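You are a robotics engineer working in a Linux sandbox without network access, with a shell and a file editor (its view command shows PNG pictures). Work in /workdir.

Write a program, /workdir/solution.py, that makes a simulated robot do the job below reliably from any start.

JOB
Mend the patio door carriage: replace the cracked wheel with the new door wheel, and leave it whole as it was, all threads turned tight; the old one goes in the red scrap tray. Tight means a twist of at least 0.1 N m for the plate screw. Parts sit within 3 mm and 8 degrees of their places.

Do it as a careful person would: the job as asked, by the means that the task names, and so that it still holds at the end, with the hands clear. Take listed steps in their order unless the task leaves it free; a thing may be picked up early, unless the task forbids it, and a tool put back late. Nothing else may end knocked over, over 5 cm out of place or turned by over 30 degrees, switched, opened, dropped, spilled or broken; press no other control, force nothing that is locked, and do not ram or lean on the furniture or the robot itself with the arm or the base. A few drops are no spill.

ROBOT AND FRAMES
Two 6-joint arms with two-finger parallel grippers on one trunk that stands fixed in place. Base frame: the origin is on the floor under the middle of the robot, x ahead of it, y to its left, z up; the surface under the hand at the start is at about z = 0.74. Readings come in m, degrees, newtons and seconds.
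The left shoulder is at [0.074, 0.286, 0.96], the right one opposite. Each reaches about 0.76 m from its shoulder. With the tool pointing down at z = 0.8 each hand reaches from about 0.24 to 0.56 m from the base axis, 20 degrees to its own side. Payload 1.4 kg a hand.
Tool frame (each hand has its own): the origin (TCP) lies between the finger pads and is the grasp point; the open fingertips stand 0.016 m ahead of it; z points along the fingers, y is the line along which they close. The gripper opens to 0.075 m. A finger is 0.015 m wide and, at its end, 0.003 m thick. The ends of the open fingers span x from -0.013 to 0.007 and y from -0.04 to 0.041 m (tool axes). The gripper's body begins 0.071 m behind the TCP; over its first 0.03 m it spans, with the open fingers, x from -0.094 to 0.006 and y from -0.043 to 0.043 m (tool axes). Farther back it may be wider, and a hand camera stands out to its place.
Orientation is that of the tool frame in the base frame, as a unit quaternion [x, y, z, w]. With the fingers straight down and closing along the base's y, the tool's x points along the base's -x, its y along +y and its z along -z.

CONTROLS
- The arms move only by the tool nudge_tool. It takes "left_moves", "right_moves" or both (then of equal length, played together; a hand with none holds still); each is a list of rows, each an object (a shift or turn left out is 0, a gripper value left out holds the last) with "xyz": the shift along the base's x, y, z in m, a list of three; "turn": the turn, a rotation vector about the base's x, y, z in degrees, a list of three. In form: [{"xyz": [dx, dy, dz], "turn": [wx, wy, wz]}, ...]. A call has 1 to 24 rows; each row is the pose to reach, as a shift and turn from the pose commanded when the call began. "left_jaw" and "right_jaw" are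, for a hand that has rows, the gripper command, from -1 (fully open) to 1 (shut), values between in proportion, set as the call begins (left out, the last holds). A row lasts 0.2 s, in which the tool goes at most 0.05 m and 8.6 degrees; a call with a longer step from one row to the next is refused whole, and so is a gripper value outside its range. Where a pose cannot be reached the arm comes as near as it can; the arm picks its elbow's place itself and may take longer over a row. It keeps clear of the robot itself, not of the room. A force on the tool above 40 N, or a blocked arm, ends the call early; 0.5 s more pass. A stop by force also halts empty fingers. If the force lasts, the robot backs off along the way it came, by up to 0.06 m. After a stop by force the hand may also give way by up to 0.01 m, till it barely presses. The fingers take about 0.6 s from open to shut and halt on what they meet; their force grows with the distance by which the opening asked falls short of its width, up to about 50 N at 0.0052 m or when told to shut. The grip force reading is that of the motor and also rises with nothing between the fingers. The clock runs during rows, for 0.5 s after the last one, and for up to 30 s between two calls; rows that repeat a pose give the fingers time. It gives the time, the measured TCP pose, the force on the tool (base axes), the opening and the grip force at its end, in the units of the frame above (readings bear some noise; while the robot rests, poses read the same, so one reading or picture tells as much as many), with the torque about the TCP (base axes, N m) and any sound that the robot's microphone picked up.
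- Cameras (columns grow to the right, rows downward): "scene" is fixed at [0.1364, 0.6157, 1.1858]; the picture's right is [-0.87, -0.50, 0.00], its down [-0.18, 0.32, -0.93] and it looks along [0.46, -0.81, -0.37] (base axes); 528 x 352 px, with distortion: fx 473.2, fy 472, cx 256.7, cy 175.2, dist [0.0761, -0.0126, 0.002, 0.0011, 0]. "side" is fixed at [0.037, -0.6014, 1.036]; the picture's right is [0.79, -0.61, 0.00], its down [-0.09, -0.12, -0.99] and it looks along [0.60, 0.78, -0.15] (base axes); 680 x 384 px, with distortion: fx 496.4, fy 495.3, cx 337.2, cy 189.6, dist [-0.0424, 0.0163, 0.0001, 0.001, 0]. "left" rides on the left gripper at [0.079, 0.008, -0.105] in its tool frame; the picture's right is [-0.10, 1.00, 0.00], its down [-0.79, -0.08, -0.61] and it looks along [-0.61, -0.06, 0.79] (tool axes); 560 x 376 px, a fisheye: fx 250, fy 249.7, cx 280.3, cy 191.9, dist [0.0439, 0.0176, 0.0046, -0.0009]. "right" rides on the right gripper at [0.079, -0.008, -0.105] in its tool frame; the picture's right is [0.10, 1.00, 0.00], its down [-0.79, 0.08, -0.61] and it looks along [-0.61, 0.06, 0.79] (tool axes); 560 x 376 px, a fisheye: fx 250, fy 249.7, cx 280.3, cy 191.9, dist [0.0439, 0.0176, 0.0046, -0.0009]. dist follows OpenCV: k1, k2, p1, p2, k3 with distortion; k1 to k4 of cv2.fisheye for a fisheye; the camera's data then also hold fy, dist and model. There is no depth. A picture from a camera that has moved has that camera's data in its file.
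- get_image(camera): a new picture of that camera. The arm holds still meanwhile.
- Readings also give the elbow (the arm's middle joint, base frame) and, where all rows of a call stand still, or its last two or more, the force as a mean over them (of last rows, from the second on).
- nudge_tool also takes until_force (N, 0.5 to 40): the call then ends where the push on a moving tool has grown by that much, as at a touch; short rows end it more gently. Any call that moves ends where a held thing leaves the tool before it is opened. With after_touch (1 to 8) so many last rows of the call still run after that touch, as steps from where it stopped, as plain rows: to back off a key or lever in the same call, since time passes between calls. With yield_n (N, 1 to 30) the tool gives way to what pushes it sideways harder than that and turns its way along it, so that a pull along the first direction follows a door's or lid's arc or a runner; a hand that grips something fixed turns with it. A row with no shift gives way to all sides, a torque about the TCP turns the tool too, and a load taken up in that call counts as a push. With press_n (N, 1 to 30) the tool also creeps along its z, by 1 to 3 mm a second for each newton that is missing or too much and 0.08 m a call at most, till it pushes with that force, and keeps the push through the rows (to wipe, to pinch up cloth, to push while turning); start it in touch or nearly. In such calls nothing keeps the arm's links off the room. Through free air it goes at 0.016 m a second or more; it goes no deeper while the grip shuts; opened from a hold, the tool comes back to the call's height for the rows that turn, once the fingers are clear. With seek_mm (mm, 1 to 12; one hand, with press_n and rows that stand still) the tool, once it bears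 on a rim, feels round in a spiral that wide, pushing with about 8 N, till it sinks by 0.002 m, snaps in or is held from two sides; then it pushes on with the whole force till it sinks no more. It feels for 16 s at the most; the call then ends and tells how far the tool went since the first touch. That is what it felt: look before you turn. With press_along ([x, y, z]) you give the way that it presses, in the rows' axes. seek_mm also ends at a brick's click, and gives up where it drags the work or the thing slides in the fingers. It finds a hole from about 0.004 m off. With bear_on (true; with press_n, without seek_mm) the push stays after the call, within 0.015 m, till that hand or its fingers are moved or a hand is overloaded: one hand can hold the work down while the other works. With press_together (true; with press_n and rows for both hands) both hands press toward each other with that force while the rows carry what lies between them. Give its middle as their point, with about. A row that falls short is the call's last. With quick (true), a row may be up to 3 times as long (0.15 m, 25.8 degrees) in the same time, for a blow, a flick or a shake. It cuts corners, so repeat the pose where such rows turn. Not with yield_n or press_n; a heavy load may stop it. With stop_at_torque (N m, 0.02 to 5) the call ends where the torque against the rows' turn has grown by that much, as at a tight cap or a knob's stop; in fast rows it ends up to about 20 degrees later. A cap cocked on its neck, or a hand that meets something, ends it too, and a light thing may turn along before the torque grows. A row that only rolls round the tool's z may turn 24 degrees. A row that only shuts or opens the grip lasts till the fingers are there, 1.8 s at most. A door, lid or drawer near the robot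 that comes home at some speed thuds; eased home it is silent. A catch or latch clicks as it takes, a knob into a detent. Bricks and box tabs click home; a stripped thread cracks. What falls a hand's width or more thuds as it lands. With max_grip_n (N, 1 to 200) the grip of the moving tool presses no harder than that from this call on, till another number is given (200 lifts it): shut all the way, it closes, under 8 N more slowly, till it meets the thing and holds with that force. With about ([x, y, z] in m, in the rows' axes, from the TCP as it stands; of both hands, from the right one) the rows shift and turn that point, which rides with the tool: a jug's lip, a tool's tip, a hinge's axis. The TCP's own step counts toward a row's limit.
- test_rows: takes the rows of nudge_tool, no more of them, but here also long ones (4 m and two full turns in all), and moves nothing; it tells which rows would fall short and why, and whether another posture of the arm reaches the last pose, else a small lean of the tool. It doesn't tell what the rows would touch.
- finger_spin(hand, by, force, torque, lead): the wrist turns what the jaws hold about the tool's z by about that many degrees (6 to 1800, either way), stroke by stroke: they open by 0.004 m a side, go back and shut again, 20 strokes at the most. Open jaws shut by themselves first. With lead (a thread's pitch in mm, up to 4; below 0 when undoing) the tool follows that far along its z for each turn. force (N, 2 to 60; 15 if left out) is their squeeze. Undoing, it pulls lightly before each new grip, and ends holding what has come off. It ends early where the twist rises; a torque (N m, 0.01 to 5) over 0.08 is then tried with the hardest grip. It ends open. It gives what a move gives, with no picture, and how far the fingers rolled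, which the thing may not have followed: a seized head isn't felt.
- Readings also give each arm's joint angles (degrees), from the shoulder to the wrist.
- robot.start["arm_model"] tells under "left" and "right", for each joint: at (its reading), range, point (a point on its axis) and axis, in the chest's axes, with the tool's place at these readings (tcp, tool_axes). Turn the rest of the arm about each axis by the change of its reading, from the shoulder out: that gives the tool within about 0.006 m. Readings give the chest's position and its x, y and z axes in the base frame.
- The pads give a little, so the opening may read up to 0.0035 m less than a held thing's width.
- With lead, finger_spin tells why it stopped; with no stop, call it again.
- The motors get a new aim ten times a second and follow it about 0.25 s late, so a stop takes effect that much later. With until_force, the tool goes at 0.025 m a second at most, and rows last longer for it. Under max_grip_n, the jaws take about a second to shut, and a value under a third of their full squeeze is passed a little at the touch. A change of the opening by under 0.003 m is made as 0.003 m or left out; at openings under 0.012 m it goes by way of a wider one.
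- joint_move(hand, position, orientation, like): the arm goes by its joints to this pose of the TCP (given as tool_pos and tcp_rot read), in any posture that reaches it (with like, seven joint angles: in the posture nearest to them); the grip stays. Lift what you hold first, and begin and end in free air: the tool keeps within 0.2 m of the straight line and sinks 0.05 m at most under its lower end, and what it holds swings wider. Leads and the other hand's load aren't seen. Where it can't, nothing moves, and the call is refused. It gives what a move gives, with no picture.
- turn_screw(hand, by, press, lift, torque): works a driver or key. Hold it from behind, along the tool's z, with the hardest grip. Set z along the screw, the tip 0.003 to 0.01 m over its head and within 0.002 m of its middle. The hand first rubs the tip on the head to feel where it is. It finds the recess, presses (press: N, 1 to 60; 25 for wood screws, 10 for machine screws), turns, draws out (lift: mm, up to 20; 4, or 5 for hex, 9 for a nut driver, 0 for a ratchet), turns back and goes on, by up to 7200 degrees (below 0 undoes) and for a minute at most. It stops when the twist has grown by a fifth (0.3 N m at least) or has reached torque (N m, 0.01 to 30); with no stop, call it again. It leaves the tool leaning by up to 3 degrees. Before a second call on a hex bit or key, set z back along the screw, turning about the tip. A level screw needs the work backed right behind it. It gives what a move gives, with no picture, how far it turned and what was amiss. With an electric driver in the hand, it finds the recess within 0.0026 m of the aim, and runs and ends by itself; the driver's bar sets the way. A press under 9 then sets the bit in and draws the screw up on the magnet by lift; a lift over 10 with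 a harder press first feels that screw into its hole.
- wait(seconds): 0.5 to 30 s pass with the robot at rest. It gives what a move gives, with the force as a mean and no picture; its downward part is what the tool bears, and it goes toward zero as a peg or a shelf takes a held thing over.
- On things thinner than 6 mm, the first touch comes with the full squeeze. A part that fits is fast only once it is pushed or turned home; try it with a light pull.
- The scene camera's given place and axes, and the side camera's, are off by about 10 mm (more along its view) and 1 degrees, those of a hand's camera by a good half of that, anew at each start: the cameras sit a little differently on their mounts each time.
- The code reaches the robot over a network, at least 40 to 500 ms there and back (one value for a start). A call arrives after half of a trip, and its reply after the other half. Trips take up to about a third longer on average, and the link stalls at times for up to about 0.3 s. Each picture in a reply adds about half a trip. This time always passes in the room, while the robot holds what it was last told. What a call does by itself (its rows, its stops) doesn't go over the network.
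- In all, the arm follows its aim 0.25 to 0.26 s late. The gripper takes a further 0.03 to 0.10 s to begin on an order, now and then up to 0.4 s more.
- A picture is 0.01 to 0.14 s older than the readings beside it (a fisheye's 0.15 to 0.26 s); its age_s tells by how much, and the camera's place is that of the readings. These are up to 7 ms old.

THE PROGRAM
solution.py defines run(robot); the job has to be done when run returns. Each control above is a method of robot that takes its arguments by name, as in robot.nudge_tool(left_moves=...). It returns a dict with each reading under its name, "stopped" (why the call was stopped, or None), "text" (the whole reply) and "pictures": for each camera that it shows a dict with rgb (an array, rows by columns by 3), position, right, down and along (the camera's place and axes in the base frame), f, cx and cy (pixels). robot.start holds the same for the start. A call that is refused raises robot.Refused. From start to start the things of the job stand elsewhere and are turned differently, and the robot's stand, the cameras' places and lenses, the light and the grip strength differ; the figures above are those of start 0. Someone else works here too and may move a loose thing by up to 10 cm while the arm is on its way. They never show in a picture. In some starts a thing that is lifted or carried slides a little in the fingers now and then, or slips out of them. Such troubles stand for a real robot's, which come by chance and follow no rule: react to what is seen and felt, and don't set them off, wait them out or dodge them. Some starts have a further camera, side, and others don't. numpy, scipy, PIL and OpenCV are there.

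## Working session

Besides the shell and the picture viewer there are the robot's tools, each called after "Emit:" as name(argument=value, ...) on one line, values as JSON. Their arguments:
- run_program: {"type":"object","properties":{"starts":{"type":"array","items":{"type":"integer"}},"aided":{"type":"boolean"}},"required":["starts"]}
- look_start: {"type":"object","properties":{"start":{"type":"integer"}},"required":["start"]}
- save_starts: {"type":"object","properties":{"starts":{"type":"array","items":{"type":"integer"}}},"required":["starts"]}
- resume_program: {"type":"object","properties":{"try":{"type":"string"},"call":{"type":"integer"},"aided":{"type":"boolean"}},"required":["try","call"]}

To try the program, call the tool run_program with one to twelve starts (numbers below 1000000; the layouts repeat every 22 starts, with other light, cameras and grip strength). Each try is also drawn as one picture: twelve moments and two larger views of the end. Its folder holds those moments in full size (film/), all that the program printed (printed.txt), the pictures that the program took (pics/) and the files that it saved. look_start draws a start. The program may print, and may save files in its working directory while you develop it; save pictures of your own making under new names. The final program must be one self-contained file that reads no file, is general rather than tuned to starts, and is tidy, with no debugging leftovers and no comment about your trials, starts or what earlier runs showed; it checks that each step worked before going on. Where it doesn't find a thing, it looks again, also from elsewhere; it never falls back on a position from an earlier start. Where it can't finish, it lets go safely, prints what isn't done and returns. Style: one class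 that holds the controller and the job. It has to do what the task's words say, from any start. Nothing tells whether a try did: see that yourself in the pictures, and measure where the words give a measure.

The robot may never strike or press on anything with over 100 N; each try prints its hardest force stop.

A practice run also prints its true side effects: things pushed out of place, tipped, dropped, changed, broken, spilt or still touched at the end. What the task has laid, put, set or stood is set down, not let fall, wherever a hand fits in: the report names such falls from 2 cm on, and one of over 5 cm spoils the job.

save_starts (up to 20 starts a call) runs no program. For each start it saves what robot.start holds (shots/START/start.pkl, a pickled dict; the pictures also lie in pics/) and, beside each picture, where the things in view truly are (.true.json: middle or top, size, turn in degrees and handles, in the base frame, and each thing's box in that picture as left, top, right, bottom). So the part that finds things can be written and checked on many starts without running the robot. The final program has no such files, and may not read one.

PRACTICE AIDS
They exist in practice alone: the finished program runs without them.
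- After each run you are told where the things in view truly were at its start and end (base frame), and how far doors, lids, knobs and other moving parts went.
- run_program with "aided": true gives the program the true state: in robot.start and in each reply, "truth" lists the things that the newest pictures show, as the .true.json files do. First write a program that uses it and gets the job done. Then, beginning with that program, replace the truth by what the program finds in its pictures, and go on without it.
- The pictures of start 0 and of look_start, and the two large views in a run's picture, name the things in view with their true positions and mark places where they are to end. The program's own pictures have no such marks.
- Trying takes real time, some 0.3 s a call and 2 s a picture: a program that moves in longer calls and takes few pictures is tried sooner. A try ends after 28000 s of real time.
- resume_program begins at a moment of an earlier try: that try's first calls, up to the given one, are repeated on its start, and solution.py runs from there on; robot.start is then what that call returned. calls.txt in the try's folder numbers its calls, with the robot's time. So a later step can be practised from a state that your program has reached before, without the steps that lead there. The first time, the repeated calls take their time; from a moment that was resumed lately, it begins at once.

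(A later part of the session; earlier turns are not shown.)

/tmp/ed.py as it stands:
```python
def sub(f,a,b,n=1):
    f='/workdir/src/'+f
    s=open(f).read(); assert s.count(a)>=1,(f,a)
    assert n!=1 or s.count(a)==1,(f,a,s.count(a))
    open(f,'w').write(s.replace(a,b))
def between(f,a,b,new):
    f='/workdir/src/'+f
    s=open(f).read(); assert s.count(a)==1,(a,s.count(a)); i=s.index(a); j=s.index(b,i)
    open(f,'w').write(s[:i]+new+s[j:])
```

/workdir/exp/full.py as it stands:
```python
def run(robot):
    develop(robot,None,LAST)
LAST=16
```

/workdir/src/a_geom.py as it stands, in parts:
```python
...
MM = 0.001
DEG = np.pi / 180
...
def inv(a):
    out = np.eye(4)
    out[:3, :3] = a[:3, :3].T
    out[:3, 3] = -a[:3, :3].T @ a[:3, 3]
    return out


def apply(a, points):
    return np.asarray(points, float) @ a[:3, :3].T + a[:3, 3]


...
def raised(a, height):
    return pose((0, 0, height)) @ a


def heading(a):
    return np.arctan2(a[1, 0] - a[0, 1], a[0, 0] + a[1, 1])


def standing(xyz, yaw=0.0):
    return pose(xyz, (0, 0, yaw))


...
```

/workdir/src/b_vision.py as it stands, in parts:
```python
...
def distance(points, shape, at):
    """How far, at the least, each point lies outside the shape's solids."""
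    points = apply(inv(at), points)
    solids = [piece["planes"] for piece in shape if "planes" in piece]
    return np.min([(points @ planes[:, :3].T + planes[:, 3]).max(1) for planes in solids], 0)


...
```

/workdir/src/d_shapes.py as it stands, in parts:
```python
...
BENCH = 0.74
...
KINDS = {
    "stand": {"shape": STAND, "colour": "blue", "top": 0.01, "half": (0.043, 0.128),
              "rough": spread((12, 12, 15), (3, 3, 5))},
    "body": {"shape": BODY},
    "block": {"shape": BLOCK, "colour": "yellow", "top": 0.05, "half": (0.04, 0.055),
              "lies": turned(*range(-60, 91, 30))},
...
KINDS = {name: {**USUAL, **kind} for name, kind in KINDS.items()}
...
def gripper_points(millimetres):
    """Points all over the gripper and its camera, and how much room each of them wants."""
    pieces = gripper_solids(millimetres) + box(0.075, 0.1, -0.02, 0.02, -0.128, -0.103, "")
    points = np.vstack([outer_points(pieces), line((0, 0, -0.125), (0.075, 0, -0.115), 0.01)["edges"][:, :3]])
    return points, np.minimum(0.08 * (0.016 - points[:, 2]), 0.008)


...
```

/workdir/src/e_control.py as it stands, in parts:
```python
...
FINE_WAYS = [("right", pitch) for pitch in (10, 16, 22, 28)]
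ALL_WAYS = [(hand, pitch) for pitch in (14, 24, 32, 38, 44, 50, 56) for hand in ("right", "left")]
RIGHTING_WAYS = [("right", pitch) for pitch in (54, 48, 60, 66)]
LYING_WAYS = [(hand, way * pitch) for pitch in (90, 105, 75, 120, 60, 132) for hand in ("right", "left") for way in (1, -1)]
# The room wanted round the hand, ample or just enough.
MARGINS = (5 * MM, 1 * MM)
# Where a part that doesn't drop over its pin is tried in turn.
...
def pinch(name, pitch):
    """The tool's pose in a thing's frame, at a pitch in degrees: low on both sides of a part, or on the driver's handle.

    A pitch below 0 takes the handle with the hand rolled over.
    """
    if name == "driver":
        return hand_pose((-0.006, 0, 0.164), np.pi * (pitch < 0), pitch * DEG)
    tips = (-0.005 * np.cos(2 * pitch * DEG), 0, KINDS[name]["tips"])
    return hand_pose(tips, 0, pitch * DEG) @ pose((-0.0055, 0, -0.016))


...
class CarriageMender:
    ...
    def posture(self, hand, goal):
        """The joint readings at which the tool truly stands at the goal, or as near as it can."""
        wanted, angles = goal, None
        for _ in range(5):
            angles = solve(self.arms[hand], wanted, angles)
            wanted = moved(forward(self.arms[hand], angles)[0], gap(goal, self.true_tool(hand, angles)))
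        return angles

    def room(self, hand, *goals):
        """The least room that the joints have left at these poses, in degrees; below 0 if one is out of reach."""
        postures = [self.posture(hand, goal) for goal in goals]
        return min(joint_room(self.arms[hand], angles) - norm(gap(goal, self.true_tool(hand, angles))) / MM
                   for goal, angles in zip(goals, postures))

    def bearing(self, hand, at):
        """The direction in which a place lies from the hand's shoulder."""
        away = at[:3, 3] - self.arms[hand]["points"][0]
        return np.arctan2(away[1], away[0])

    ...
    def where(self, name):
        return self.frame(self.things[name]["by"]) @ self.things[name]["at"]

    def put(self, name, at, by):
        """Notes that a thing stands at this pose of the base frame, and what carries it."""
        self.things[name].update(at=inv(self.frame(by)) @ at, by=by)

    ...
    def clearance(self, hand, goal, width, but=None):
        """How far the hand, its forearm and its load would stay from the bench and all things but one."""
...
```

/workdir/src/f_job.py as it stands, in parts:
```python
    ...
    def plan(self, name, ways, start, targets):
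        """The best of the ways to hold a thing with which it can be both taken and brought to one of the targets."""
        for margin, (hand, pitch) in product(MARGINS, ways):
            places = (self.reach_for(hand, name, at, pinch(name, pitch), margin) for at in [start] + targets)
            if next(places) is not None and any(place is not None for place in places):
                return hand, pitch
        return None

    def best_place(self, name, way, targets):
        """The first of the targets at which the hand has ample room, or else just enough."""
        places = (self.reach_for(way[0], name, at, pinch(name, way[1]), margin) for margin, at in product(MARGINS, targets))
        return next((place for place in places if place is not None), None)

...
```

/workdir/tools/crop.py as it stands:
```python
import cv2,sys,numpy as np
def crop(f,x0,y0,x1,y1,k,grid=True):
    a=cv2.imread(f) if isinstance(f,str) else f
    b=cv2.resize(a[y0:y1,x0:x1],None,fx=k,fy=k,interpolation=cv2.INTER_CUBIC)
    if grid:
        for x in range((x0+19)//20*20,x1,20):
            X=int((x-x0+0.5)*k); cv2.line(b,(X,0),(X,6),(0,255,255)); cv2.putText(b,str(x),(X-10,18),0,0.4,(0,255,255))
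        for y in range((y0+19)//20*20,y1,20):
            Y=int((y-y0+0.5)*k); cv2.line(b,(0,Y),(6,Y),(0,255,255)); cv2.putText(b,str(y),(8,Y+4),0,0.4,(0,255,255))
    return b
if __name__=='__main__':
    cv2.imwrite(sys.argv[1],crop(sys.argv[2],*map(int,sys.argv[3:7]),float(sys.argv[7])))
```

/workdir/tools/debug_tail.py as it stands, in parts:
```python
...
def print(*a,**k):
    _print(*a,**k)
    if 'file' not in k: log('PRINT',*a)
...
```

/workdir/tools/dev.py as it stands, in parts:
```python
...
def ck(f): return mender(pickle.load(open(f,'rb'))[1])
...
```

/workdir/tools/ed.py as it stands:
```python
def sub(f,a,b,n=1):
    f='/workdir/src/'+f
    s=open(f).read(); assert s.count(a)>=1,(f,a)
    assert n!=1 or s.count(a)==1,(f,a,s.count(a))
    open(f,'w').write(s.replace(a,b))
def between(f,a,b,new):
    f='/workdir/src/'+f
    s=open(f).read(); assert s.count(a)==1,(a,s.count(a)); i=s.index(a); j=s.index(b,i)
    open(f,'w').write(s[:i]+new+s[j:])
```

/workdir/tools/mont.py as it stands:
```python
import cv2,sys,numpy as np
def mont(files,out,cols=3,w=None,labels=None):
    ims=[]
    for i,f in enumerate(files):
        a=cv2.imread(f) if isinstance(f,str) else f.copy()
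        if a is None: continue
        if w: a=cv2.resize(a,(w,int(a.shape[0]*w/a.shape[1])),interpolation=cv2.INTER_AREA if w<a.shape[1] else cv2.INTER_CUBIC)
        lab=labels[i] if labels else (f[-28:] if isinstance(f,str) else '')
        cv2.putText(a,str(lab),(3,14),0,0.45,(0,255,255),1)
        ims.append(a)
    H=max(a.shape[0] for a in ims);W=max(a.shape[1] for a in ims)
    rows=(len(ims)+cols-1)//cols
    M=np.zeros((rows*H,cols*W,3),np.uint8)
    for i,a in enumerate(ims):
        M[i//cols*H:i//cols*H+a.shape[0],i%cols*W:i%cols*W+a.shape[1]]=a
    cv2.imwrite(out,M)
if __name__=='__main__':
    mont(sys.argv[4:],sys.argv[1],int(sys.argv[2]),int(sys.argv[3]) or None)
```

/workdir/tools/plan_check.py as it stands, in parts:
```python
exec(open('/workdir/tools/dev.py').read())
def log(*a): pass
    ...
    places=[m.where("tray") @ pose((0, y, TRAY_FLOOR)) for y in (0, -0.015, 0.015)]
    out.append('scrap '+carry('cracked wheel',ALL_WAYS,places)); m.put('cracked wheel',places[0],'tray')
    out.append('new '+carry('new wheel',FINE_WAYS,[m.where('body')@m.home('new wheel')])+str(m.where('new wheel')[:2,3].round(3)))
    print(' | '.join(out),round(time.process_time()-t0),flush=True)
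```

```bash
cd /workdir && ls shots/4/pics && python3 - <<'EOF'
exec(open('/workdir/tools/dev.py').read())
def log(*a): pass
m=ck('runs/028_start4/ck_01.pkl')
for n in ('stand','new wheel','block','tray','leaflet'): print(n,m.where(n)[:3,3],round(heading(m.where(n))/DEG))
print('wheel in stand',(inv(m.where('stand'))@m.where('new wheel'))[:3,3])
m.put('plate',standing((0.42,-0.22,BENCH)),None); m.put('spacer',standing((0.44,-0.06,BENCH)),None); m.put('cracked wheel',m.where('tray'),'tray')
at=m.where('new wheel')
print('bearing',m.bearing('right',at)/DEG)
for pitch in (26,30,32,34,36,38,40,44,50):
    row=[]
    for turn in range(-50,51,10):
        place=standing(at[:3,3],m.bearing('right',at)+turn*DEG); g=place@pinch('new wheel',pitch)
        row.append(f"{m.clearance('right',raised(g,0.006),0.059,'new wheel')/MM:4.0f}/{m.room('right',g,raised(g,0.05)):3.0f}/{m.posture('right',g)[2]/DEG:2.0f}")
    print(pitch,' '.join(row))
EOF
```

```text
000_left.json
000_left.png
000_left.true.json
000_right.json
000_right.png
000_right.true.json
000_scene.json
000_scene.png
000_scene.true.json
000_side.json
000_side.png
000_side.true.json
stand [ 0.545  -0.2032  0.74  ] 0
new wheel [ 0.6957 -0.2122  0.74  ] 0
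block [ 0.5624 -0.4239  0.74  ] 14
tray [0.6675 0.0302 0.74  ] -19
leaflet [ 0.8225 -0.1135  0.74  ] -5
wheel in stand [ 0.1508 -0.0078  0.    ]
bearing 7.865210593582785
26    9/-207/28    9/-181/28    9/-160/28    9/-144/28    9/-135/28    9/-132/28    9/-135/28    9/-145/28    9/-160/28    9/-182/28    9/-208/28
30    9/-175/28    9/-142/28    9/-115/28    9/-96/28    9/-84/28    9/-80/28    9/-84/28    9/-96/28    9/-116/28    9/-143/28    9/-176/28
32    9/-159/28    9/-122/28    9/-93/28    9/-71/28    9/-58/28    9/-54/28    9/-59/28    9/-72/28    9/-94/28    9/-124/28    9/-160/28
34    9/-143/28    9/-103/28    4/-71/28    4/-47/28    5/-33/28    4/-28/28    4/-33/28    9/-48/28    9/-72/28    9/-105/28    9/-145/28
36    4/-128/28    4/-84/28    3/-49/28    2/-24/28    4/ -8/33    1/ -4/35   -1/ -8/33    4/-24/28    4/-50/28    6/-86/28    9/-129/28
38   -1/-112/28   -0/-65/28   -1/-28/28   -1/ -3/36   -1/  1/42   -1/  2/43   -4/  1/42   -1/ -3/36   -1/-29/28    6/-67/28    9/-114/28
40   -5/-97/28   -6/-47/28   -6/ -6/33   -3/  2/43   -2/  4/48   -7/  5/50   -6/  4/48   -6/  2/43   -6/ -7/33    3/-48/28    9/-99/28
44   -8/-67/28  -10/-10/31   -8/  4/46   -8/  8/54  -10/ 10/58  -10/ 11/59  -13/ 10/58  -12/  8/54  -11/  4/46    0/-12/30    9/-69/28
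50  -15/-23/28  -15/  5/48  -10/ 11/59   -9/ 14/65  -12/ 16/69  -13/ 17/70  -14/ 16/69  -18/ 14/65  -16/ 11/58   -2/  4/47    2/-26/28
```

View /workdir/shots/4/pics/000_scene.png

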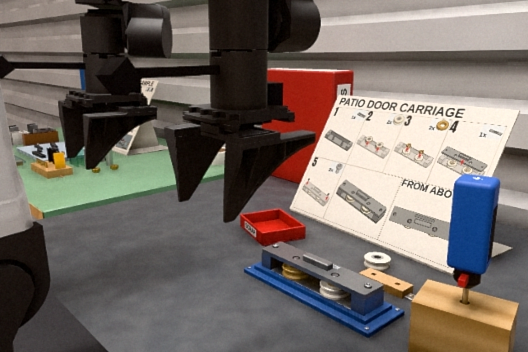

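```bash
cd /workdir && python3 - <<'EOF'
exec(open('/workdir/tools/dev.py').read())
def log(*a): pass
m=ck('runs/028_start4/ck_01.pkl')
print(np.degrees(m.arms['right']['range']), m.arms['right']['points'])
m.put('plate',standing((0.42,-0.22,BENCH)),None); m.put('spacer',standing((0.44,-0.06,BENCH)),None); m.put('cracked wheel',m.where('tray'),'tray')
at=m.where('new wheel')
for n in m.things: print(n,(inv(m.where('stand'))@m.where(n))[:3,3])
for pitch in (36,38,40,44):
  for turn in (-20,-10,0,10,20,30):
    place=standing(at[:3,3],m.bearing('right',at)+turn*DEG); g=place@pinch('new wheel',pitch)
    pts,wants=gripper_points(59); P=apply(g,pts)
    best=min(((distance(P,t['shape'],m.where(n))).min(),n,pts[distance(P,t['shape'],m.where(n)).argmin()]) for n,t in m.things.items() if n!='new wheel')
    print(pitch,turn,round(best[0]/MM,1),best[1],best[2], round(m.posture('right',g)[2]/DEG), round(m.posture('right',raised(g,.05))[2]/DEG))
EOF
```

```text
[[-148.  173.]
 [ -88.  118.]
 [   2.  175.]
 [ -88.   88.]
 [   2.  178.]
 [-118.  118.]] [[ 0.06   -0.3     0.9191]
 [ 0.0799 -0.2983  0.96  ]
 [ 0.074  -0.2988  1.2239]
 [ 0.3249 -0.2771  1.2094]
 [ 0.3644 -0.2737  1.1355]
 [ 0.3252 -0.2769  1.1001]]
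stand [0. 0. 0.]
body [0. 0. 0.]
plate [-0.1248 -0.0179  0.    ]
good wheel [-0.006  -0.04    0.0157]
other spacer [-0.006  -0.04    0.0315]
cracked wheel [0.1205 0.2343 0.    ]
spacer [-0.1062  0.1423  0.    ]
block [ 0.0192 -0.2206  0.    ]
tray [0.1205 0.2343 0.    ]
new wheel [ 0.1508 -0.0078  0.    ]
leaflet [0.2768 0.092  0.    ]
driver [ 0.0192 -0.2206  0.006 ]
36 -20 6.6 body [ 0.1     0.01   -0.1093] 28 28
36 -10 6.7 other spacer [ 0.1   -0.02  -0.103] 33 28
36 0 6.0 body [ 0.1    -0.01   -0.1093] 35 29
36 10 5.2 body [ 0.1    0.02  -0.103] 33 28
36 20 5.8 body [ 0.1   -0.    -0.103] 28 28
36 30 5.8 body [ 0.1    0.02  -0.103] 28 28
38 -20 5.6 body [ 0.1     0.01   -0.1093] 36 30
38 -10 6.3 other spacer [ 0.1   -0.02  -0.103] 42 37
38 0 1.2 body [ 0.1    -0.01   -0.1093] 43 39
38 10 1.3 other spacer [ 0.1    0.02  -0.103] 42 37
38 20 1.6 body [ 0.1   -0.    -0.103] 36 30
38 30 0.7 body [ 0.1    0.02  -0.103] 28 28
40 -20 1.4 body [ 0.1     0.02   -0.1155] 43 40
40 -10 2.9 good wheel [ 0.1   -0.02  -0.103] 48 45
40 0 0.2 body [ 0.1    -0.01   -0.1093] 50 47
40 10 -1.9 other spacer [ 0.1    0.02  -0.103] 48 45
40 20 0.2 body [ 0.1   -0.    -0.103] 43 39
40 30 -1.9 body [ 0.1    0.02  -0.103] 33 28
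44 -20 -0.8 body [ 0.1     0.01   -0.1218] 54 52
44 -10 -4.1 good wheel [ 0.1   -0.02  -0.103] 58 56
44 0 -6.1 good wheel [ 0.1   -0.02  -0.103] 59 57
44 10 -6.1 good wheel [ 0.1    0.02  -0.103] 58 56
44 20 -4.1 body [ 0.1    -0.01   -0.1093] 54 52
44 30 -6.0 body [ 0.1     0.02   -0.1155] 46 43
```

```bash
cd /workdir && python3 - <<'EOF'
exec(open('tools/ed.py').read())
sub('e_control.py','for pitch in (14, 24, 32, 38, 44, 50, 56) for hand','for pitch in (14, 24, 32, 35, 38, 41, 44, 50, 56) for hand')
sub('e_control.py','''# The room wanted round the hand, ample or just enough.
MARGINS = (5 * MM, 1 * MM)''','''# The room wanted round the hand beyond a cushion, from ample to scant. Plans are made without the last.
MARGINS = (5 * MM, 1 * MM, -2 * MM, -5 * MM)''')
sub('e_control.py','''    tips = (-0.005 * np.cos(2 * pitch * DEG), 0, KINDS[name]["tips"])''','''    tips = (-0.005 * np.cos(2 * pitch * DEG), 0, KINDS[name]["tips"] * (2 if pitch > 30 and "wheel" in name else 1))''')
sub('f_job.py','for margin, (hand, pitch) in product(MARGINS, ways):','for margin, (hand, pitch) in product(MARGINS[:-1], ways):')
sub('f_job.py','"""The first of the targets at which the hand has ample room, or else just enough."""','"""The first of the targets at which the hand has ample room, or else the most."""')
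EOF
python3 tools/plan_check.py runs/028_start{3,4,6}/ck_01.pkl runs/031_start{12,20,21,11}/ck_01.pkl; tools/build.sh exp/full.py
```

```text
028_start3 | drv 42 rooms [13, 5, 22, 22] | plate ('right', 10) [ 0.36 -0.12] | spacer ('right', 10) [0.38 0.04] | scrap ('left', 32) | new relay 6 ('right', 32)[ 0.575 -0.002] 5
028_start4 | drv 28 rooms [15, 6, 18, 10] | plate ('right', 10) [ 0.42 -0.22] | spacer ('right', 10) [ 0.44 -0.06] | scrap ('right', 50) | new relay 16 ('right', 38)[ 0.696 -0.212] 4
028_start6 | drv 32 rooms [25, 25, 26, 7] | plate ('right', 10) [ 0.36 -0.06] | spacer ('right', 16) [0.34 0.1 ] | scrap ('left', 14) | new relay 10 ('left', 44)[ 0.649 -0.013] 5
031_start12 | drv 28 rooms [19, 11, 25, 9] | plate ('right', 10) [ 0.38 -0.12] | spacer ('right', 10) [0.38 0.04] | scrap ('left', 24) | new relay 7 ('right', 38)[ 0.631 -0.014] 6
031_start20 | drv 38 rooms [28, 22, 27, 5] | plate ('right', 16) [ 0.36 -0.02] | spacer ('right', 22) [0.38 0.14] | scrap ('left', 32) | new relay 7 ('left', 14)[0.508 0.186] 5
031_start21 | drv 28 rooms [24, 17, 25, 10] | plate ('right', 10) [ 0.38 -0.1 ] | spacer ('right', 10) [0.38 0.06] | scrap ('left', 24) | new relay 10 ('right', 44)[ 0.655 -0.05 ] 4
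031_start11 | drv 34 rooms [15, 7, 26, 17] | plate ('right', 10) [ 0.38 -0.1 ] | spacer ('right', 10) [0.4  0.06] | scrap ('left', 41) | new ('right', 22)[0.497 0.094] 2
```

Emit:
run_program(starts=[4,9,12,18], aided=true)

```text
start 4: the program ran to its end; ended at 982 s after 407 calls; force stops 0; side effects: none; picture: runs/034_start4/film.png
truly, at the start (base frame, m): door wheel middle [0.69, -0.207, 0.748], turned 79.0 degrees; door wheel middle [0.534, -0.24, 0.764], turned -90.0 degrees; side plate middle [0.54, -0.2, 0.788], turned -90.0 degrees; plate screw middle [0.54, -0.106, 0.782], turned -90.0 degrees; plate screw middle [0.54, -0.294, 0.782], turned -90.0 degrees; cracked wheel middle [0.534, -0.16, 0.764], turned -90.0 degrees; red scrap tray top [0.659, 0.032, 0.744], turned -18.0 degrees; electric cross screwdriver middle [0.556, -0.42, 0.899], turned -76.0 degrees; way bar (green end pushed in: it drives in; red: o middle [0.552, -0.421, 0.848], slid to 0.005 (shut -0.005, open 0.005); carriage body middle [0.54, -0.2, 0.767], turned -90.0 degrees; electric cross screwdriver shaft middle [0.557, -0.419, 0.795], turned to -0.0 degrees (shut 0.0, open 360.0); tool block middle [0.557, -0.419, 0.775], turned -76.0 degrees; scrap tray middle [0.659, 0.032, 0.754], turned -108.0 degrees
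truly, at the end (base frame, m): door wheel middle [0.534, -0.16, 0.764], turned 89.0 degrees; spacer ring middle [0.534, -0.16, 0.775], turned -89.0 degrees; door wheel middle [0.534, -0.24, 0.764], turned -90.0 degrees; side plate middle [0.54, -0.199, 0.788], turned -90.0 degrees; plate screw middle [0.54, -0.106, 0.782], turned 29.0 degrees; plate screw middle [0.54, -0.294, 0.782], turned 70.0 degrees; cracked wheel middle [0.666, 0.034, 0.752], turned -78.0 degrees; red scrap tray top [0.659, 0.032, 0.744], turned -18.0 degrees; electric cross screwdriver middle [0.556, -0.421, 0.899], turned -75.0 degrees; way bar (green end pushed in: it drives in; red: o middle [0.552, -0.422, 0.848], slid to 0.005 (shut -0.005, open 0.005); electric cross screwdriver shaft middle [0.557, -0.419, 0.795], turned to 8913.3 degrees (shut 0.0, open 360.0); tool block middle [0.557, -0.419, 0.775], turned -76.0 degrees; carriage body middle [0.54, -0.2, 0.767], turned -90.0 degrees
truly, parts that move: way bar (green end pushed in: it drives in; red: o slides from -5 (shut) to 5 (open) mm: 5 at the start, -5 to 5 on the way, 5 at the end; electric cross screwdriver shaft turns from 0 (shut) to 360 (open) degrees: -0 at the start, -0 to 12018.4 on the way, 8913.3 at the end

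start 9: the program ran to its end; ended at 791 s after 362 calls; force stops 0; side effects: none; picture: runs/034_start9/film.png
truly, at the start (base frame, m): door wheel middle [0.386, -0.076, 0.748], turned 27.0 degrees; door wheel middle [0.484, -0.14, 0.764], turned -90.0 degrees; side plate middle [0.49, -0.1, 0.788], turned -90.0 degrees; plate screw middle [0.49, -0.006, 0.782], turned -90.0 degrees; plate screw middle [0.49, -0.194, 0.782], turned -90.0 degrees; cracked wheel middle [0.484, -0.06, 0.764], turned -90.0 degrees; red scrap tray top [0.381, 0.106, 0.744], turned -120.0 degrees; electric cross screwdriver middle [0.491, -0.375, 0.899], turned -70.0 degrees; scrap tray middle [0.381, 0.106, 0.754], turned 150.0 degrees; way bar (green end pushed in: it drives in; red: o middle [0.487, -0.377, 0.848], slid to 0.005 (shut -0.005, open 0.005); electric cross screwdriver shaft middle [0.492, -0.375, 0.795], turned to -0.0 degrees (shut 0.0, open 360.0); tool block middle [0.492, -0.375, 0.775], turned -70.0 degrees; carriage body middle [0.49, -0.1, 0.767], turned -90.0 degrees; leaflet middle [0.726, -0.198, 0.873], turned -110.0 degrees
truly, at the end (base frame, m): door wheel middle [0.484, -0.06, 0.764], turned 1.0 degrees; door wheel middle [0.484, -0.14, 0.764], turned -90.0 degrees; side plate middle [0.49, -0.099, 0.788], turned -90.0 degrees; plate screw middle [0.49, -0.006, 0.782], turned 144.0 degrees; plate screw middle [0.49, -0.194, 0.782], turned -117.0 degrees; cracked wheel middle [0.382, 0.106, 0.752], turned -47.0 degrees; red scrap tray top [0.381, 0.106, 0.744], turned -120.0 degrees; electric cross screwdriver middle [0.494, -0.375, 0.899], turned -69.0 degrees; way bar (green end pushed in: it drives in; red: o middle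 [0.488, -0.377, 0.849], slid to 0.005 (shut -0.005, open 0.005); electric cross screwdriver shaft middle [0.491, -0.375, 0.795], turned to 8837.3 degrees (shut 0.0, open 360.0); tool block middle [0.491, -0.375, 0.775], turned -70.0 degrees; scrap tray middle [0.381, 0.106, 0.754], turned 150.0 degrees; carriage body middle [0.49, -0.1, 0.767], turned -90.0 degrees
truly, parts that move: way bar (green end pushed in: it drives in; red: o slides from -5 (shut) to 5 (open) mm: 5 at the start, -5 to 5 on the way, 5 at the end; electric cross screwdriver shaft turns from 0 (shut) to 360 (open) degrees: -0 at the start, -0 to 11985.5 on the way, 8837.3 at the end

start 12: the program ran to its end; ended at 553 s after 234 calls; force stops 0; side effects: none; picture: runs/034_start12/film.png
truly, at the start (base frame, m): door wheel middle [0.63, -0.015, 0.748], turned -135.0 degrees; door wheel middle [0.484, -0.14, 0.764], turned -90.0 degrees; side plate middle [0.49, -0.1, 0.788], turned -90.0 degrees; plate screw middle [0.49, -0.006, 0.782], turned -90.0 degrees; cracked wheel middle [0.484, -0.06, 0.764], turned -90.0 degrees; red scrap tray top [0.527, 0.141, 0.744], turned -25.0 degrees; electric cross screwdriver middle [0.56, -0.378, 0.899], turned -105.0 degrees; way bar (green end pushed in: it drives in; red: o middle [0.556, -0.377, 0.848], slid to 0.005 (shut -0.005, open 0.005); carriage body middle [0.49, -0.1, 0.767], turned -90.0 degrees; scrap tray middle [0.527, 0.141, 0.754], turned -115.0 degrees; electric cross screwdriver shaft middle [0.561, -0.379, 0.795], turned to -0.0 degrees (shut 0.0, open 360.0); tool block middle [0.561, -0.379, 0.775], turned -105.0 degrees
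truly, at the end (base frame, m): door wheel middle [0.63, -0.015, 0.748], turned -135.0 degrees; spacer ring middle [0.484, -0.06, 0.775], turned -90.0 degrees; door wheel middle [0.484, -0.14, 0.764], turned -90.0 degrees; spacer ring middle [0.484, -0.14, 0.775], turned -90.0 degrees; side plate middle [0.394, -0.049, 0.749], turned -92.0 degrees; plate screw middle [0.34, -0.189, 0.744], turned -180.0 degrees; cracked wheel middle [0.484, -0.06, 0.764], turned -90.0 degrees; red scrap tray top [0.527, 0.141, 0.744], turned -25.0 degrees; carriage body middle [0.49, -0.1, 0.767], turned -90.0 degrees; scrap tray middle [0.527, 0.141, 0.754], turned -115.0 degrees; electric cross screwdriver shaft middle [0.561, -0.379, 0.795], turned to 11007.6 degrees (shut 0.0, open 360.0); tool block middle [0.561, -0.379, 0.775], turned -105.0 degrees; way bar (green end pushed in: it drives in; red: o middle [0.567, -0.381, 0.848], slid to -0.005 (shut -0.005, open 0.005); electric cross screwdriver middle [0.563, -0.38, 0.899], turned -105.0 degrees; leaflet middle [0.838, -0.038, 0.873], turned -102.0 degrees
truly, parts that move: way bar (green end pushed in: it drives in; red: o slides from -5 (shut) to 5 (open) mm: 5 at the start, -5 to 5 on the way, -5 at the end; electric cross screwdriver shaft turns from 0 (shut) to 360 (open) degrees: -0 at the start, -0 to 11007.6 on the way, 11007.6 at the end
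Trying again: the plate slipped out of the fingers.
Trying again: the fingers missed the plate.
Trying again: the fingers missed the plate.
Trying again: the fingers missed the plate.
Trying again: the fingers missed the plate.
Trying again: the fingers missed the plate.
Trying again: the fingers missed the plate.
Trying again: the plate is not where it was.
Unfinished: the plate is not where it was

start 18: the program ran to its end; ended at 1074 s after 485 calls; force stops 0; side effects: bog block power is still touched; picture: runs/034_start18/film.png
truly, at the start (base frame, m): door wheel middle [0.374, -0.301, 0.748], turned 32.0 degrees; door wheel middle [0.484, -0.19, 0.764], turned -90.0 degrees; side plate middle [0.49, -0.15, 0.788], turned -90.0 degrees; plate screw middle [0.49, -0.056, 0.782], turned -90.0 degrees; plate screw middle [0.49, -0.244, 0.782], turned -90.0 degrees; cracked wheel middle [0.484, -0.11, 0.764], turned -90.0 degrees; red scrap tray top [0.621, -0.002, 0.744], turned -3.0 degrees; electric cross screwdriver middle [0.597, -0.351, 0.899], turned -83.0 degrees; carriage body middle [0.49, -0.15, 0.767], turned -90.0 degrees; way bar (green end pushed in: it drives in; red: o middle [0.593, -0.352, 0.848], slid to 0.005 (shut -0.005, open 0.005); electric cross screwdriver shaft middle [0.598, -0.351, 0.795], turned to -0.0 degrees (shut 0.0, open 360.0); tool block middle [0.598, -0.351, 0.775], turned -83.0 degrees; scrap tray middle [0.621, -0.002, 0.754], turned -93.0 degrees
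truly, at the end (base frame, m): door wheel middle [0.484, -0.109, 0.764], turned 40.0 degrees; door wheel middle [0.484, -0.19, 0.764], turned -90.0 degrees; side plate middle [0.489, -0.15, 0.788], turned -90.0 degrees; plate screw middle [0.49, -0.056, 0.782], turned 33.0 degrees; plate screw middle [0.49, -0.244, 0.782], turned -7.0 degrees; cracked wheel middle [0.62, -0.002, 0.752], turned -77.0 degrees; red scrap tray top [0.621, -0.002, 0.744], turned -3.0 degrees; electric cross screwdriver middle [0.487, -0.244, 0.943], turned -83.0 degrees; way bar (green end pushed in: it drives in; red: o middle [0.481, -0.245, 0.893], slid to 0.005 (shut -0.005, open 0.005); electric cross screwdriver shaft middle [0.485, -0.245, 0.84], turned to 8822.2 degrees (shut 0.0, open 360.0); carriage body middle [0.49, -0.15, 0.767], turned -90.0 degrees; tool block middle [0.599, -0.351, 0.775], turned -82.0 degrees; scrap tray middle [0.621, -0.002, 0.754], turned -93.0 degrees; leaflet middle [0.806, -0.099, 0.873], turned -92.0 degrees
truly, parts that move: way bar (green end pushed in: it drives in; red: o slides from -5 (shut) to 5 (open) mm: 5 at the start, -5 to 5 on the way, 5 at the end; electric cross screwdriver shaft turns from 0 (shut) to 360 (open) degrees: -0 at the start, -0 to 11540.5 on the way, 8822.2 at the end
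Trying again: the screw didn't go all the way.
Trying again: the bit missed the recess.
Trying again: the bit missed the recess.
Trying again: the bit missed the recess.
Trying again: the bit missed the recess.
Trying again: the bit missed the recess.
Trying again: the bit missed the recess.
Trying again: the bit missed the recess.
Unfinished: the bit missed the recess
```

```bash
cd /workdir && cat tools/show.sh; W=230 tools/show.sh runs/034_start12 4 'plate|screw' | head -90
```

```text
#!/bin/bash
# usage: show.sh run [from-step] [keep-regex for truth]: compact log
python3 - "$@" <<'EOP'
import sys,re,os
run=sys.argv[1]; step=sys.argv[2] if len(sys.argv)>2 else None; keep=sys.argv[3] if len(sys.argv)>3 else None
import glob
f=glob.glob(f'/workdir/runs/{run}*/log.txt')[0]
on=step is None
out=[]
for l in open(f):
    l=l.rstrip()
    if l.startswith(f'##### {step} '): on=True
    if not on or re.match(r'snap|travel|body',l): continue
    if l.startswith('      T '):
        if keep: out[-1]+='  T '+' | '.join(p for p in l[8:].split(' | ') if re.search(keep,p))
        continue
    out.append(re.sub(r'^ +',' ',l))
for l in out: print(l[:int(os.environ.get('W',240))])
EOPTraceback (most recent call last):
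  File "<stdin>", line 4, in <module>
IndexError: list index out of range
```

View /workdir/runs/034_start12/film.png

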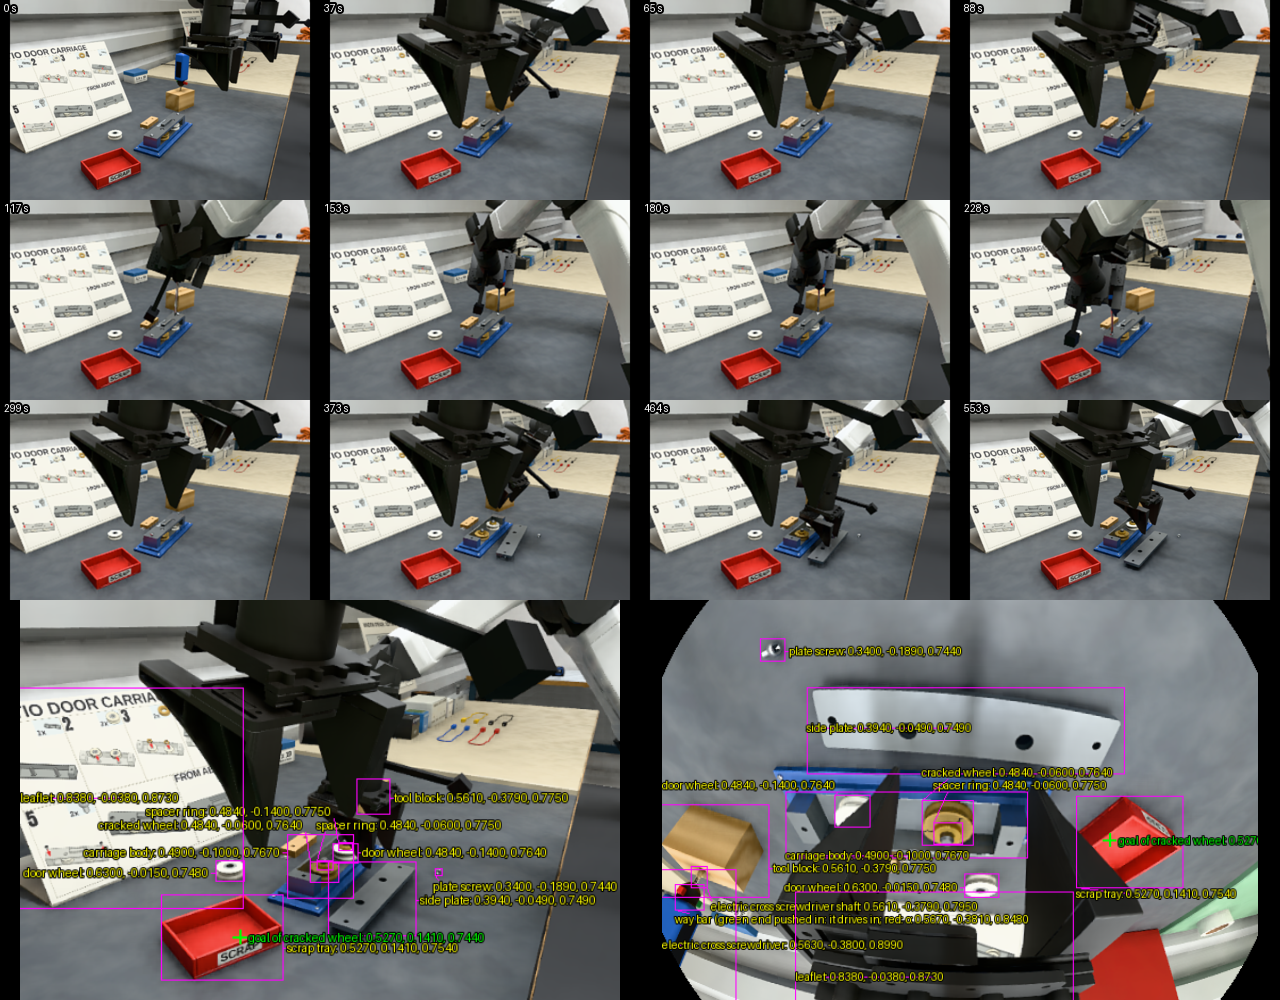

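```bash
cd /workdir && W=260 tools/show.sh 034_start12 4 'plate|screw' | head -50; echo; grep -n "" runs/034_start12/calls.txt | sed -n 150,175p | cut -c1-250
```

```text
##### 4 take the plate off
plan aside plate ('right', 10) 16
 play 130 right 3 [0.5, -1.1, 2.0, 0.2, -0.1, 0.2] [-0.3, -0.6, -0.1] 0.0666  {'max_grip_n': 200, 'right_jaw': -0.7866666666666668}
 play 131 right 24 [0.4, 0.8, 1.9, 0.2, 0.0, -0.1] [-1.6, -1.8, 0.5] 0.0666
sight right stand 0.84 608 [0.1, -0.4, 0.4, 0.1, -0.1, -0.1] 0.8
 play 133 right 15 [-0.1, 0.4, 0.5, 0.1, -0.1, -0.0] [-0.2, 0.0, -0.5] 0.0666
sight right stand 0.84 588 [0.0, 0.7, 0.3, 0.0, -0.0, 0.1] 2.6
 align [-0.  -0.5  2.6]
 play 135 right 7 [1.1, 0.2, 3.5, 0.3, -0.4, -0.1] [-0.4, -0.1, 0.7] 0.0666
 sink [-1.1, -0.2, -3.5, -0.3, 0.4, 0.1]
 play 136 right 2 [0.1, -0.6, 1.1, 0.1, 0.1, -0.2] [-1.4, -0.9, 1.0] 0.0666
 sink [0.6, 0.7, 1.4, 0.1, -0.4, 0.1]
>> at the plate [-0.6, -0.7, -1.4, -0.1, 0.4, -0.1]  T e plate [0, 0, 48] 0 | e screw [0, 94, 46] 0 | e screw [0, -94, 46] 0
 play 137 right 7 [1.2, -0.1, 1.3, 0.2, -0.2, -0.1] [-0.7, -0.4, 0.1] 0.0518  {'max_grip_n': 40, 'right_jaw': 1.0}
 play 138 right 9 [-2.2, -1.5, -6.1, -0.1, 0.5, -0.0] [0.1, -0.5, -2.2] 0.0518
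>> lifted plate [-2.1, -1.5, -5.9, -0.1, 0.4, -0.0]  plate@[-2.7, -1.5, 58.5]  T e plate [-3, -1, 67] 0 | e screw [-2, 93, 61] 0 | e screw [-2, -95, 62] 0
sight right stand 0.84 419 [0.2, 0.0, 0.5, 0.0, -0.1, -0.0] 1.7
refine plate 1 0.83 209 [-0.3, -0.0, 0.2, -0.0, 0.1, -0.0] 1
 play 140 right 18 [19.7, 4.8, 24.8, 0.8, -0.6, 0.3] [1.5, 0.3, 0.0] 0.0186 stopped in row 5 (right hand): the held thing left the tool; the commanded pose is now the measured one  heard: thud stopped in row 5 (right hand): the held thing left the tool; the co
 play 141 right 3 [0.5, -0.7, -1.0, -0.1, 0.1, -0.1] [0.9, -0.5, -0.3] 0.0646  {'max_grip_n': 200, 'right_jaw': -0.7333333333333334}
PRINT Trying again: the plate slipped out of the fingers.
 play 142 right 12 [-1.0, 0.0, 0.2, 0.1, -0.2, -0.4] [0.0, -0.2, 1.3] 0.0646
sight right stand 0.85 672 [0.1, -0.8, 0.1, 0.1, 0.1, -0.1] 2.2
 play 144 right 15 [0.0, -1.2, -3.4, -0.3, 0.6, 0.1] [0.5, 0.4, 0.6] 0.0646
sight right stand 0.77 376 [0.1, 0.9, 0.4, -0.0, -0.1, 0.0] 1.5
on carriage [(0.42, 200, [-0.5, -1.0, -6.8, 0.2, 0.1, 0.1]), (0.65, 215, [-92.6, -5.2, -27.8, -0.2, -1.4, 6.1]), (0.65, 215, [-92.6, -5.1, -27.8, -0.2, -1.4, 6.1]), (0.43, 136, [-85.3, -64.3, -27.7, -0.1, -2.0, 6.1]), (0.48, 78, [249.6, -22.6, -39.1, 1.0, 0.9,
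plan aside plate ('right', 10) 16
 play 146 right 3 [-0.1, -1.1, -3.4, -0.3, 0.6, 0.1] [0.7, 0.4, 0.7] 0.0675  {'max_grip_n': 200, 'right_jaw': -0.7866666666666668}
 play 147 right 21 [0.4, 0.2, -0.6, -0.0, 0.0, -0.0] [0.5, 0.2, 0.6] 0.0675
sight right stand 0.69 580 [0.2, -0.2, -0.1, 0.0, 0.1, -0.1] 0.6
sight right plate 0.57 155 [-0.0, 0.1, 0.1, 0.0, 0.1, 0.0] 0.5
 play 149 right 14 [-0.4, -0.1, 0.3, 0.0, 0.0, -0.1] [-0.4, -0.1, -0.2] 0.0675
sight right stand 0.66 484 [0.0, -0.2, 0.3, 0.0, 0.0, -0.0] 0.7
sight right plate 0.57 149 [-0.1, 0.0, 0.1, -0.0, 0.1, -0.0] 0.7
 align [-0.4 -0.2  2.5]
 play 151 right 7 [2.2, 1.2, 2.5, 0.1, -0.3, -0.0] [0.5, 0.9, 0.0] 0.0675
 sink [-2.1, -1.2, -2.4, -0.1, 0.2, 0.0]
 play 152 right 2 [1.0, 0.5, 1.4, 0.1, -0.2, -0.1] [0.5, -0.3, -0.4] 0.0675
 sink [0.5, 0.3, 0.3, -0.0, 0.1, 0.0]
>> at the plate [-0.5, -0.3, -0.3, 0.0, -0.1, -0.0]  T e plate [-92, -4, 9] 180 | e screw [-98, 91, 5] 85 | e screw [-150, -89, 4] 76
 play 153 right 7 [0.5, -0.0, 0.7, 0.1, -0.1, 0.1] [0.6, -0.3, 0.3] 0.0  {'max_grip_n': 40, 'right_jaw': 1.0}
 play 154 right 3 [0.5, -0.0, 0.7, 0.2, -0.1, 0.2] [-0.1, 0.6, 0.2] 0.0672  {'max_grip_n': 200, 'right_jaw': -0.7866666666666668}
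PRINT Trying again: the fingers missed the plate.
 play 155 right 7 [-2.5, -1.1, -3.7, -0.3, 0.4, -0.0] [0.6, 0.5, -1.0] 0.0672
 play 156 right 11 [-0.5, -0.1, 0.1, -0.2, -0.2, -0.2] [-1.9, -0.9, -0.5] 0.0672
sight right stand 0.85 661 [0.0, -0.7, -0.0, 0.1, 0.1, -0.1] 1.2
 play 158 right 15 [0.4, -0.7, -2.8, -0.3, 0.6, 0.2] [1.2, 0.6, 0.1] 0.0672
sight right stand 0.78 639 [0.3, 0.8, 0.7, -0.0, -0.2, 0.1] 2.6
on carriage [(0.41, 198, [-1.3, -1.0, -6.2, -0.3, 0.5, -0.3]), (0.64, 212, [-92.7, -5.1, -27.6, -0.2, -1.9, 6.0]), (0.64, 212, [-92.8, -4.9, -27.6, -0.2, -1.8, 6.0]), (0.45, 147, [-87.0, -52.6, -27.3, -0.2, -1.6, 6.0]), (0.52, 89, [250.6, -23.2, -40.1, 1.0, 1.
plan aside plate ('right', 10) 16

150:150 348.5 s get_image
151:151 351.2 s nudge_tool
152:152 352.4 s nudge_tool
153:153 356.4 s nudge_tool
154:154 358.2 s nudge_tool
155:155 360.4 s nudge_tool
156:156 363.5 s nudge_tool
157:157 363.8 s get_image
158:158 367.9 s nudge_tool
159:159 368.1 s get_image
160:160 372.6 s nudge_tool
161:161 377.7 s nudge_tool
162:162 377.9 s get_image
163:163 382.1 s nudge_tool
164:164 382.4 s get_image
165:165 386.3 s nudge_tool
166:166 388.3 s nudge_tool
167:167 389.5 s nudge_tool
168:168 393.7 s nudge_tool
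169:169 395.5 s nudge_tool
170:170 397.8 s nudge_tool
171:171 400.9 s nudge_tool
172:172 401.1 s get_image
173:173 405.2 s nudge_tool
174:174 405.5 s get_image
175:175 409.9 s nudge_tool
```

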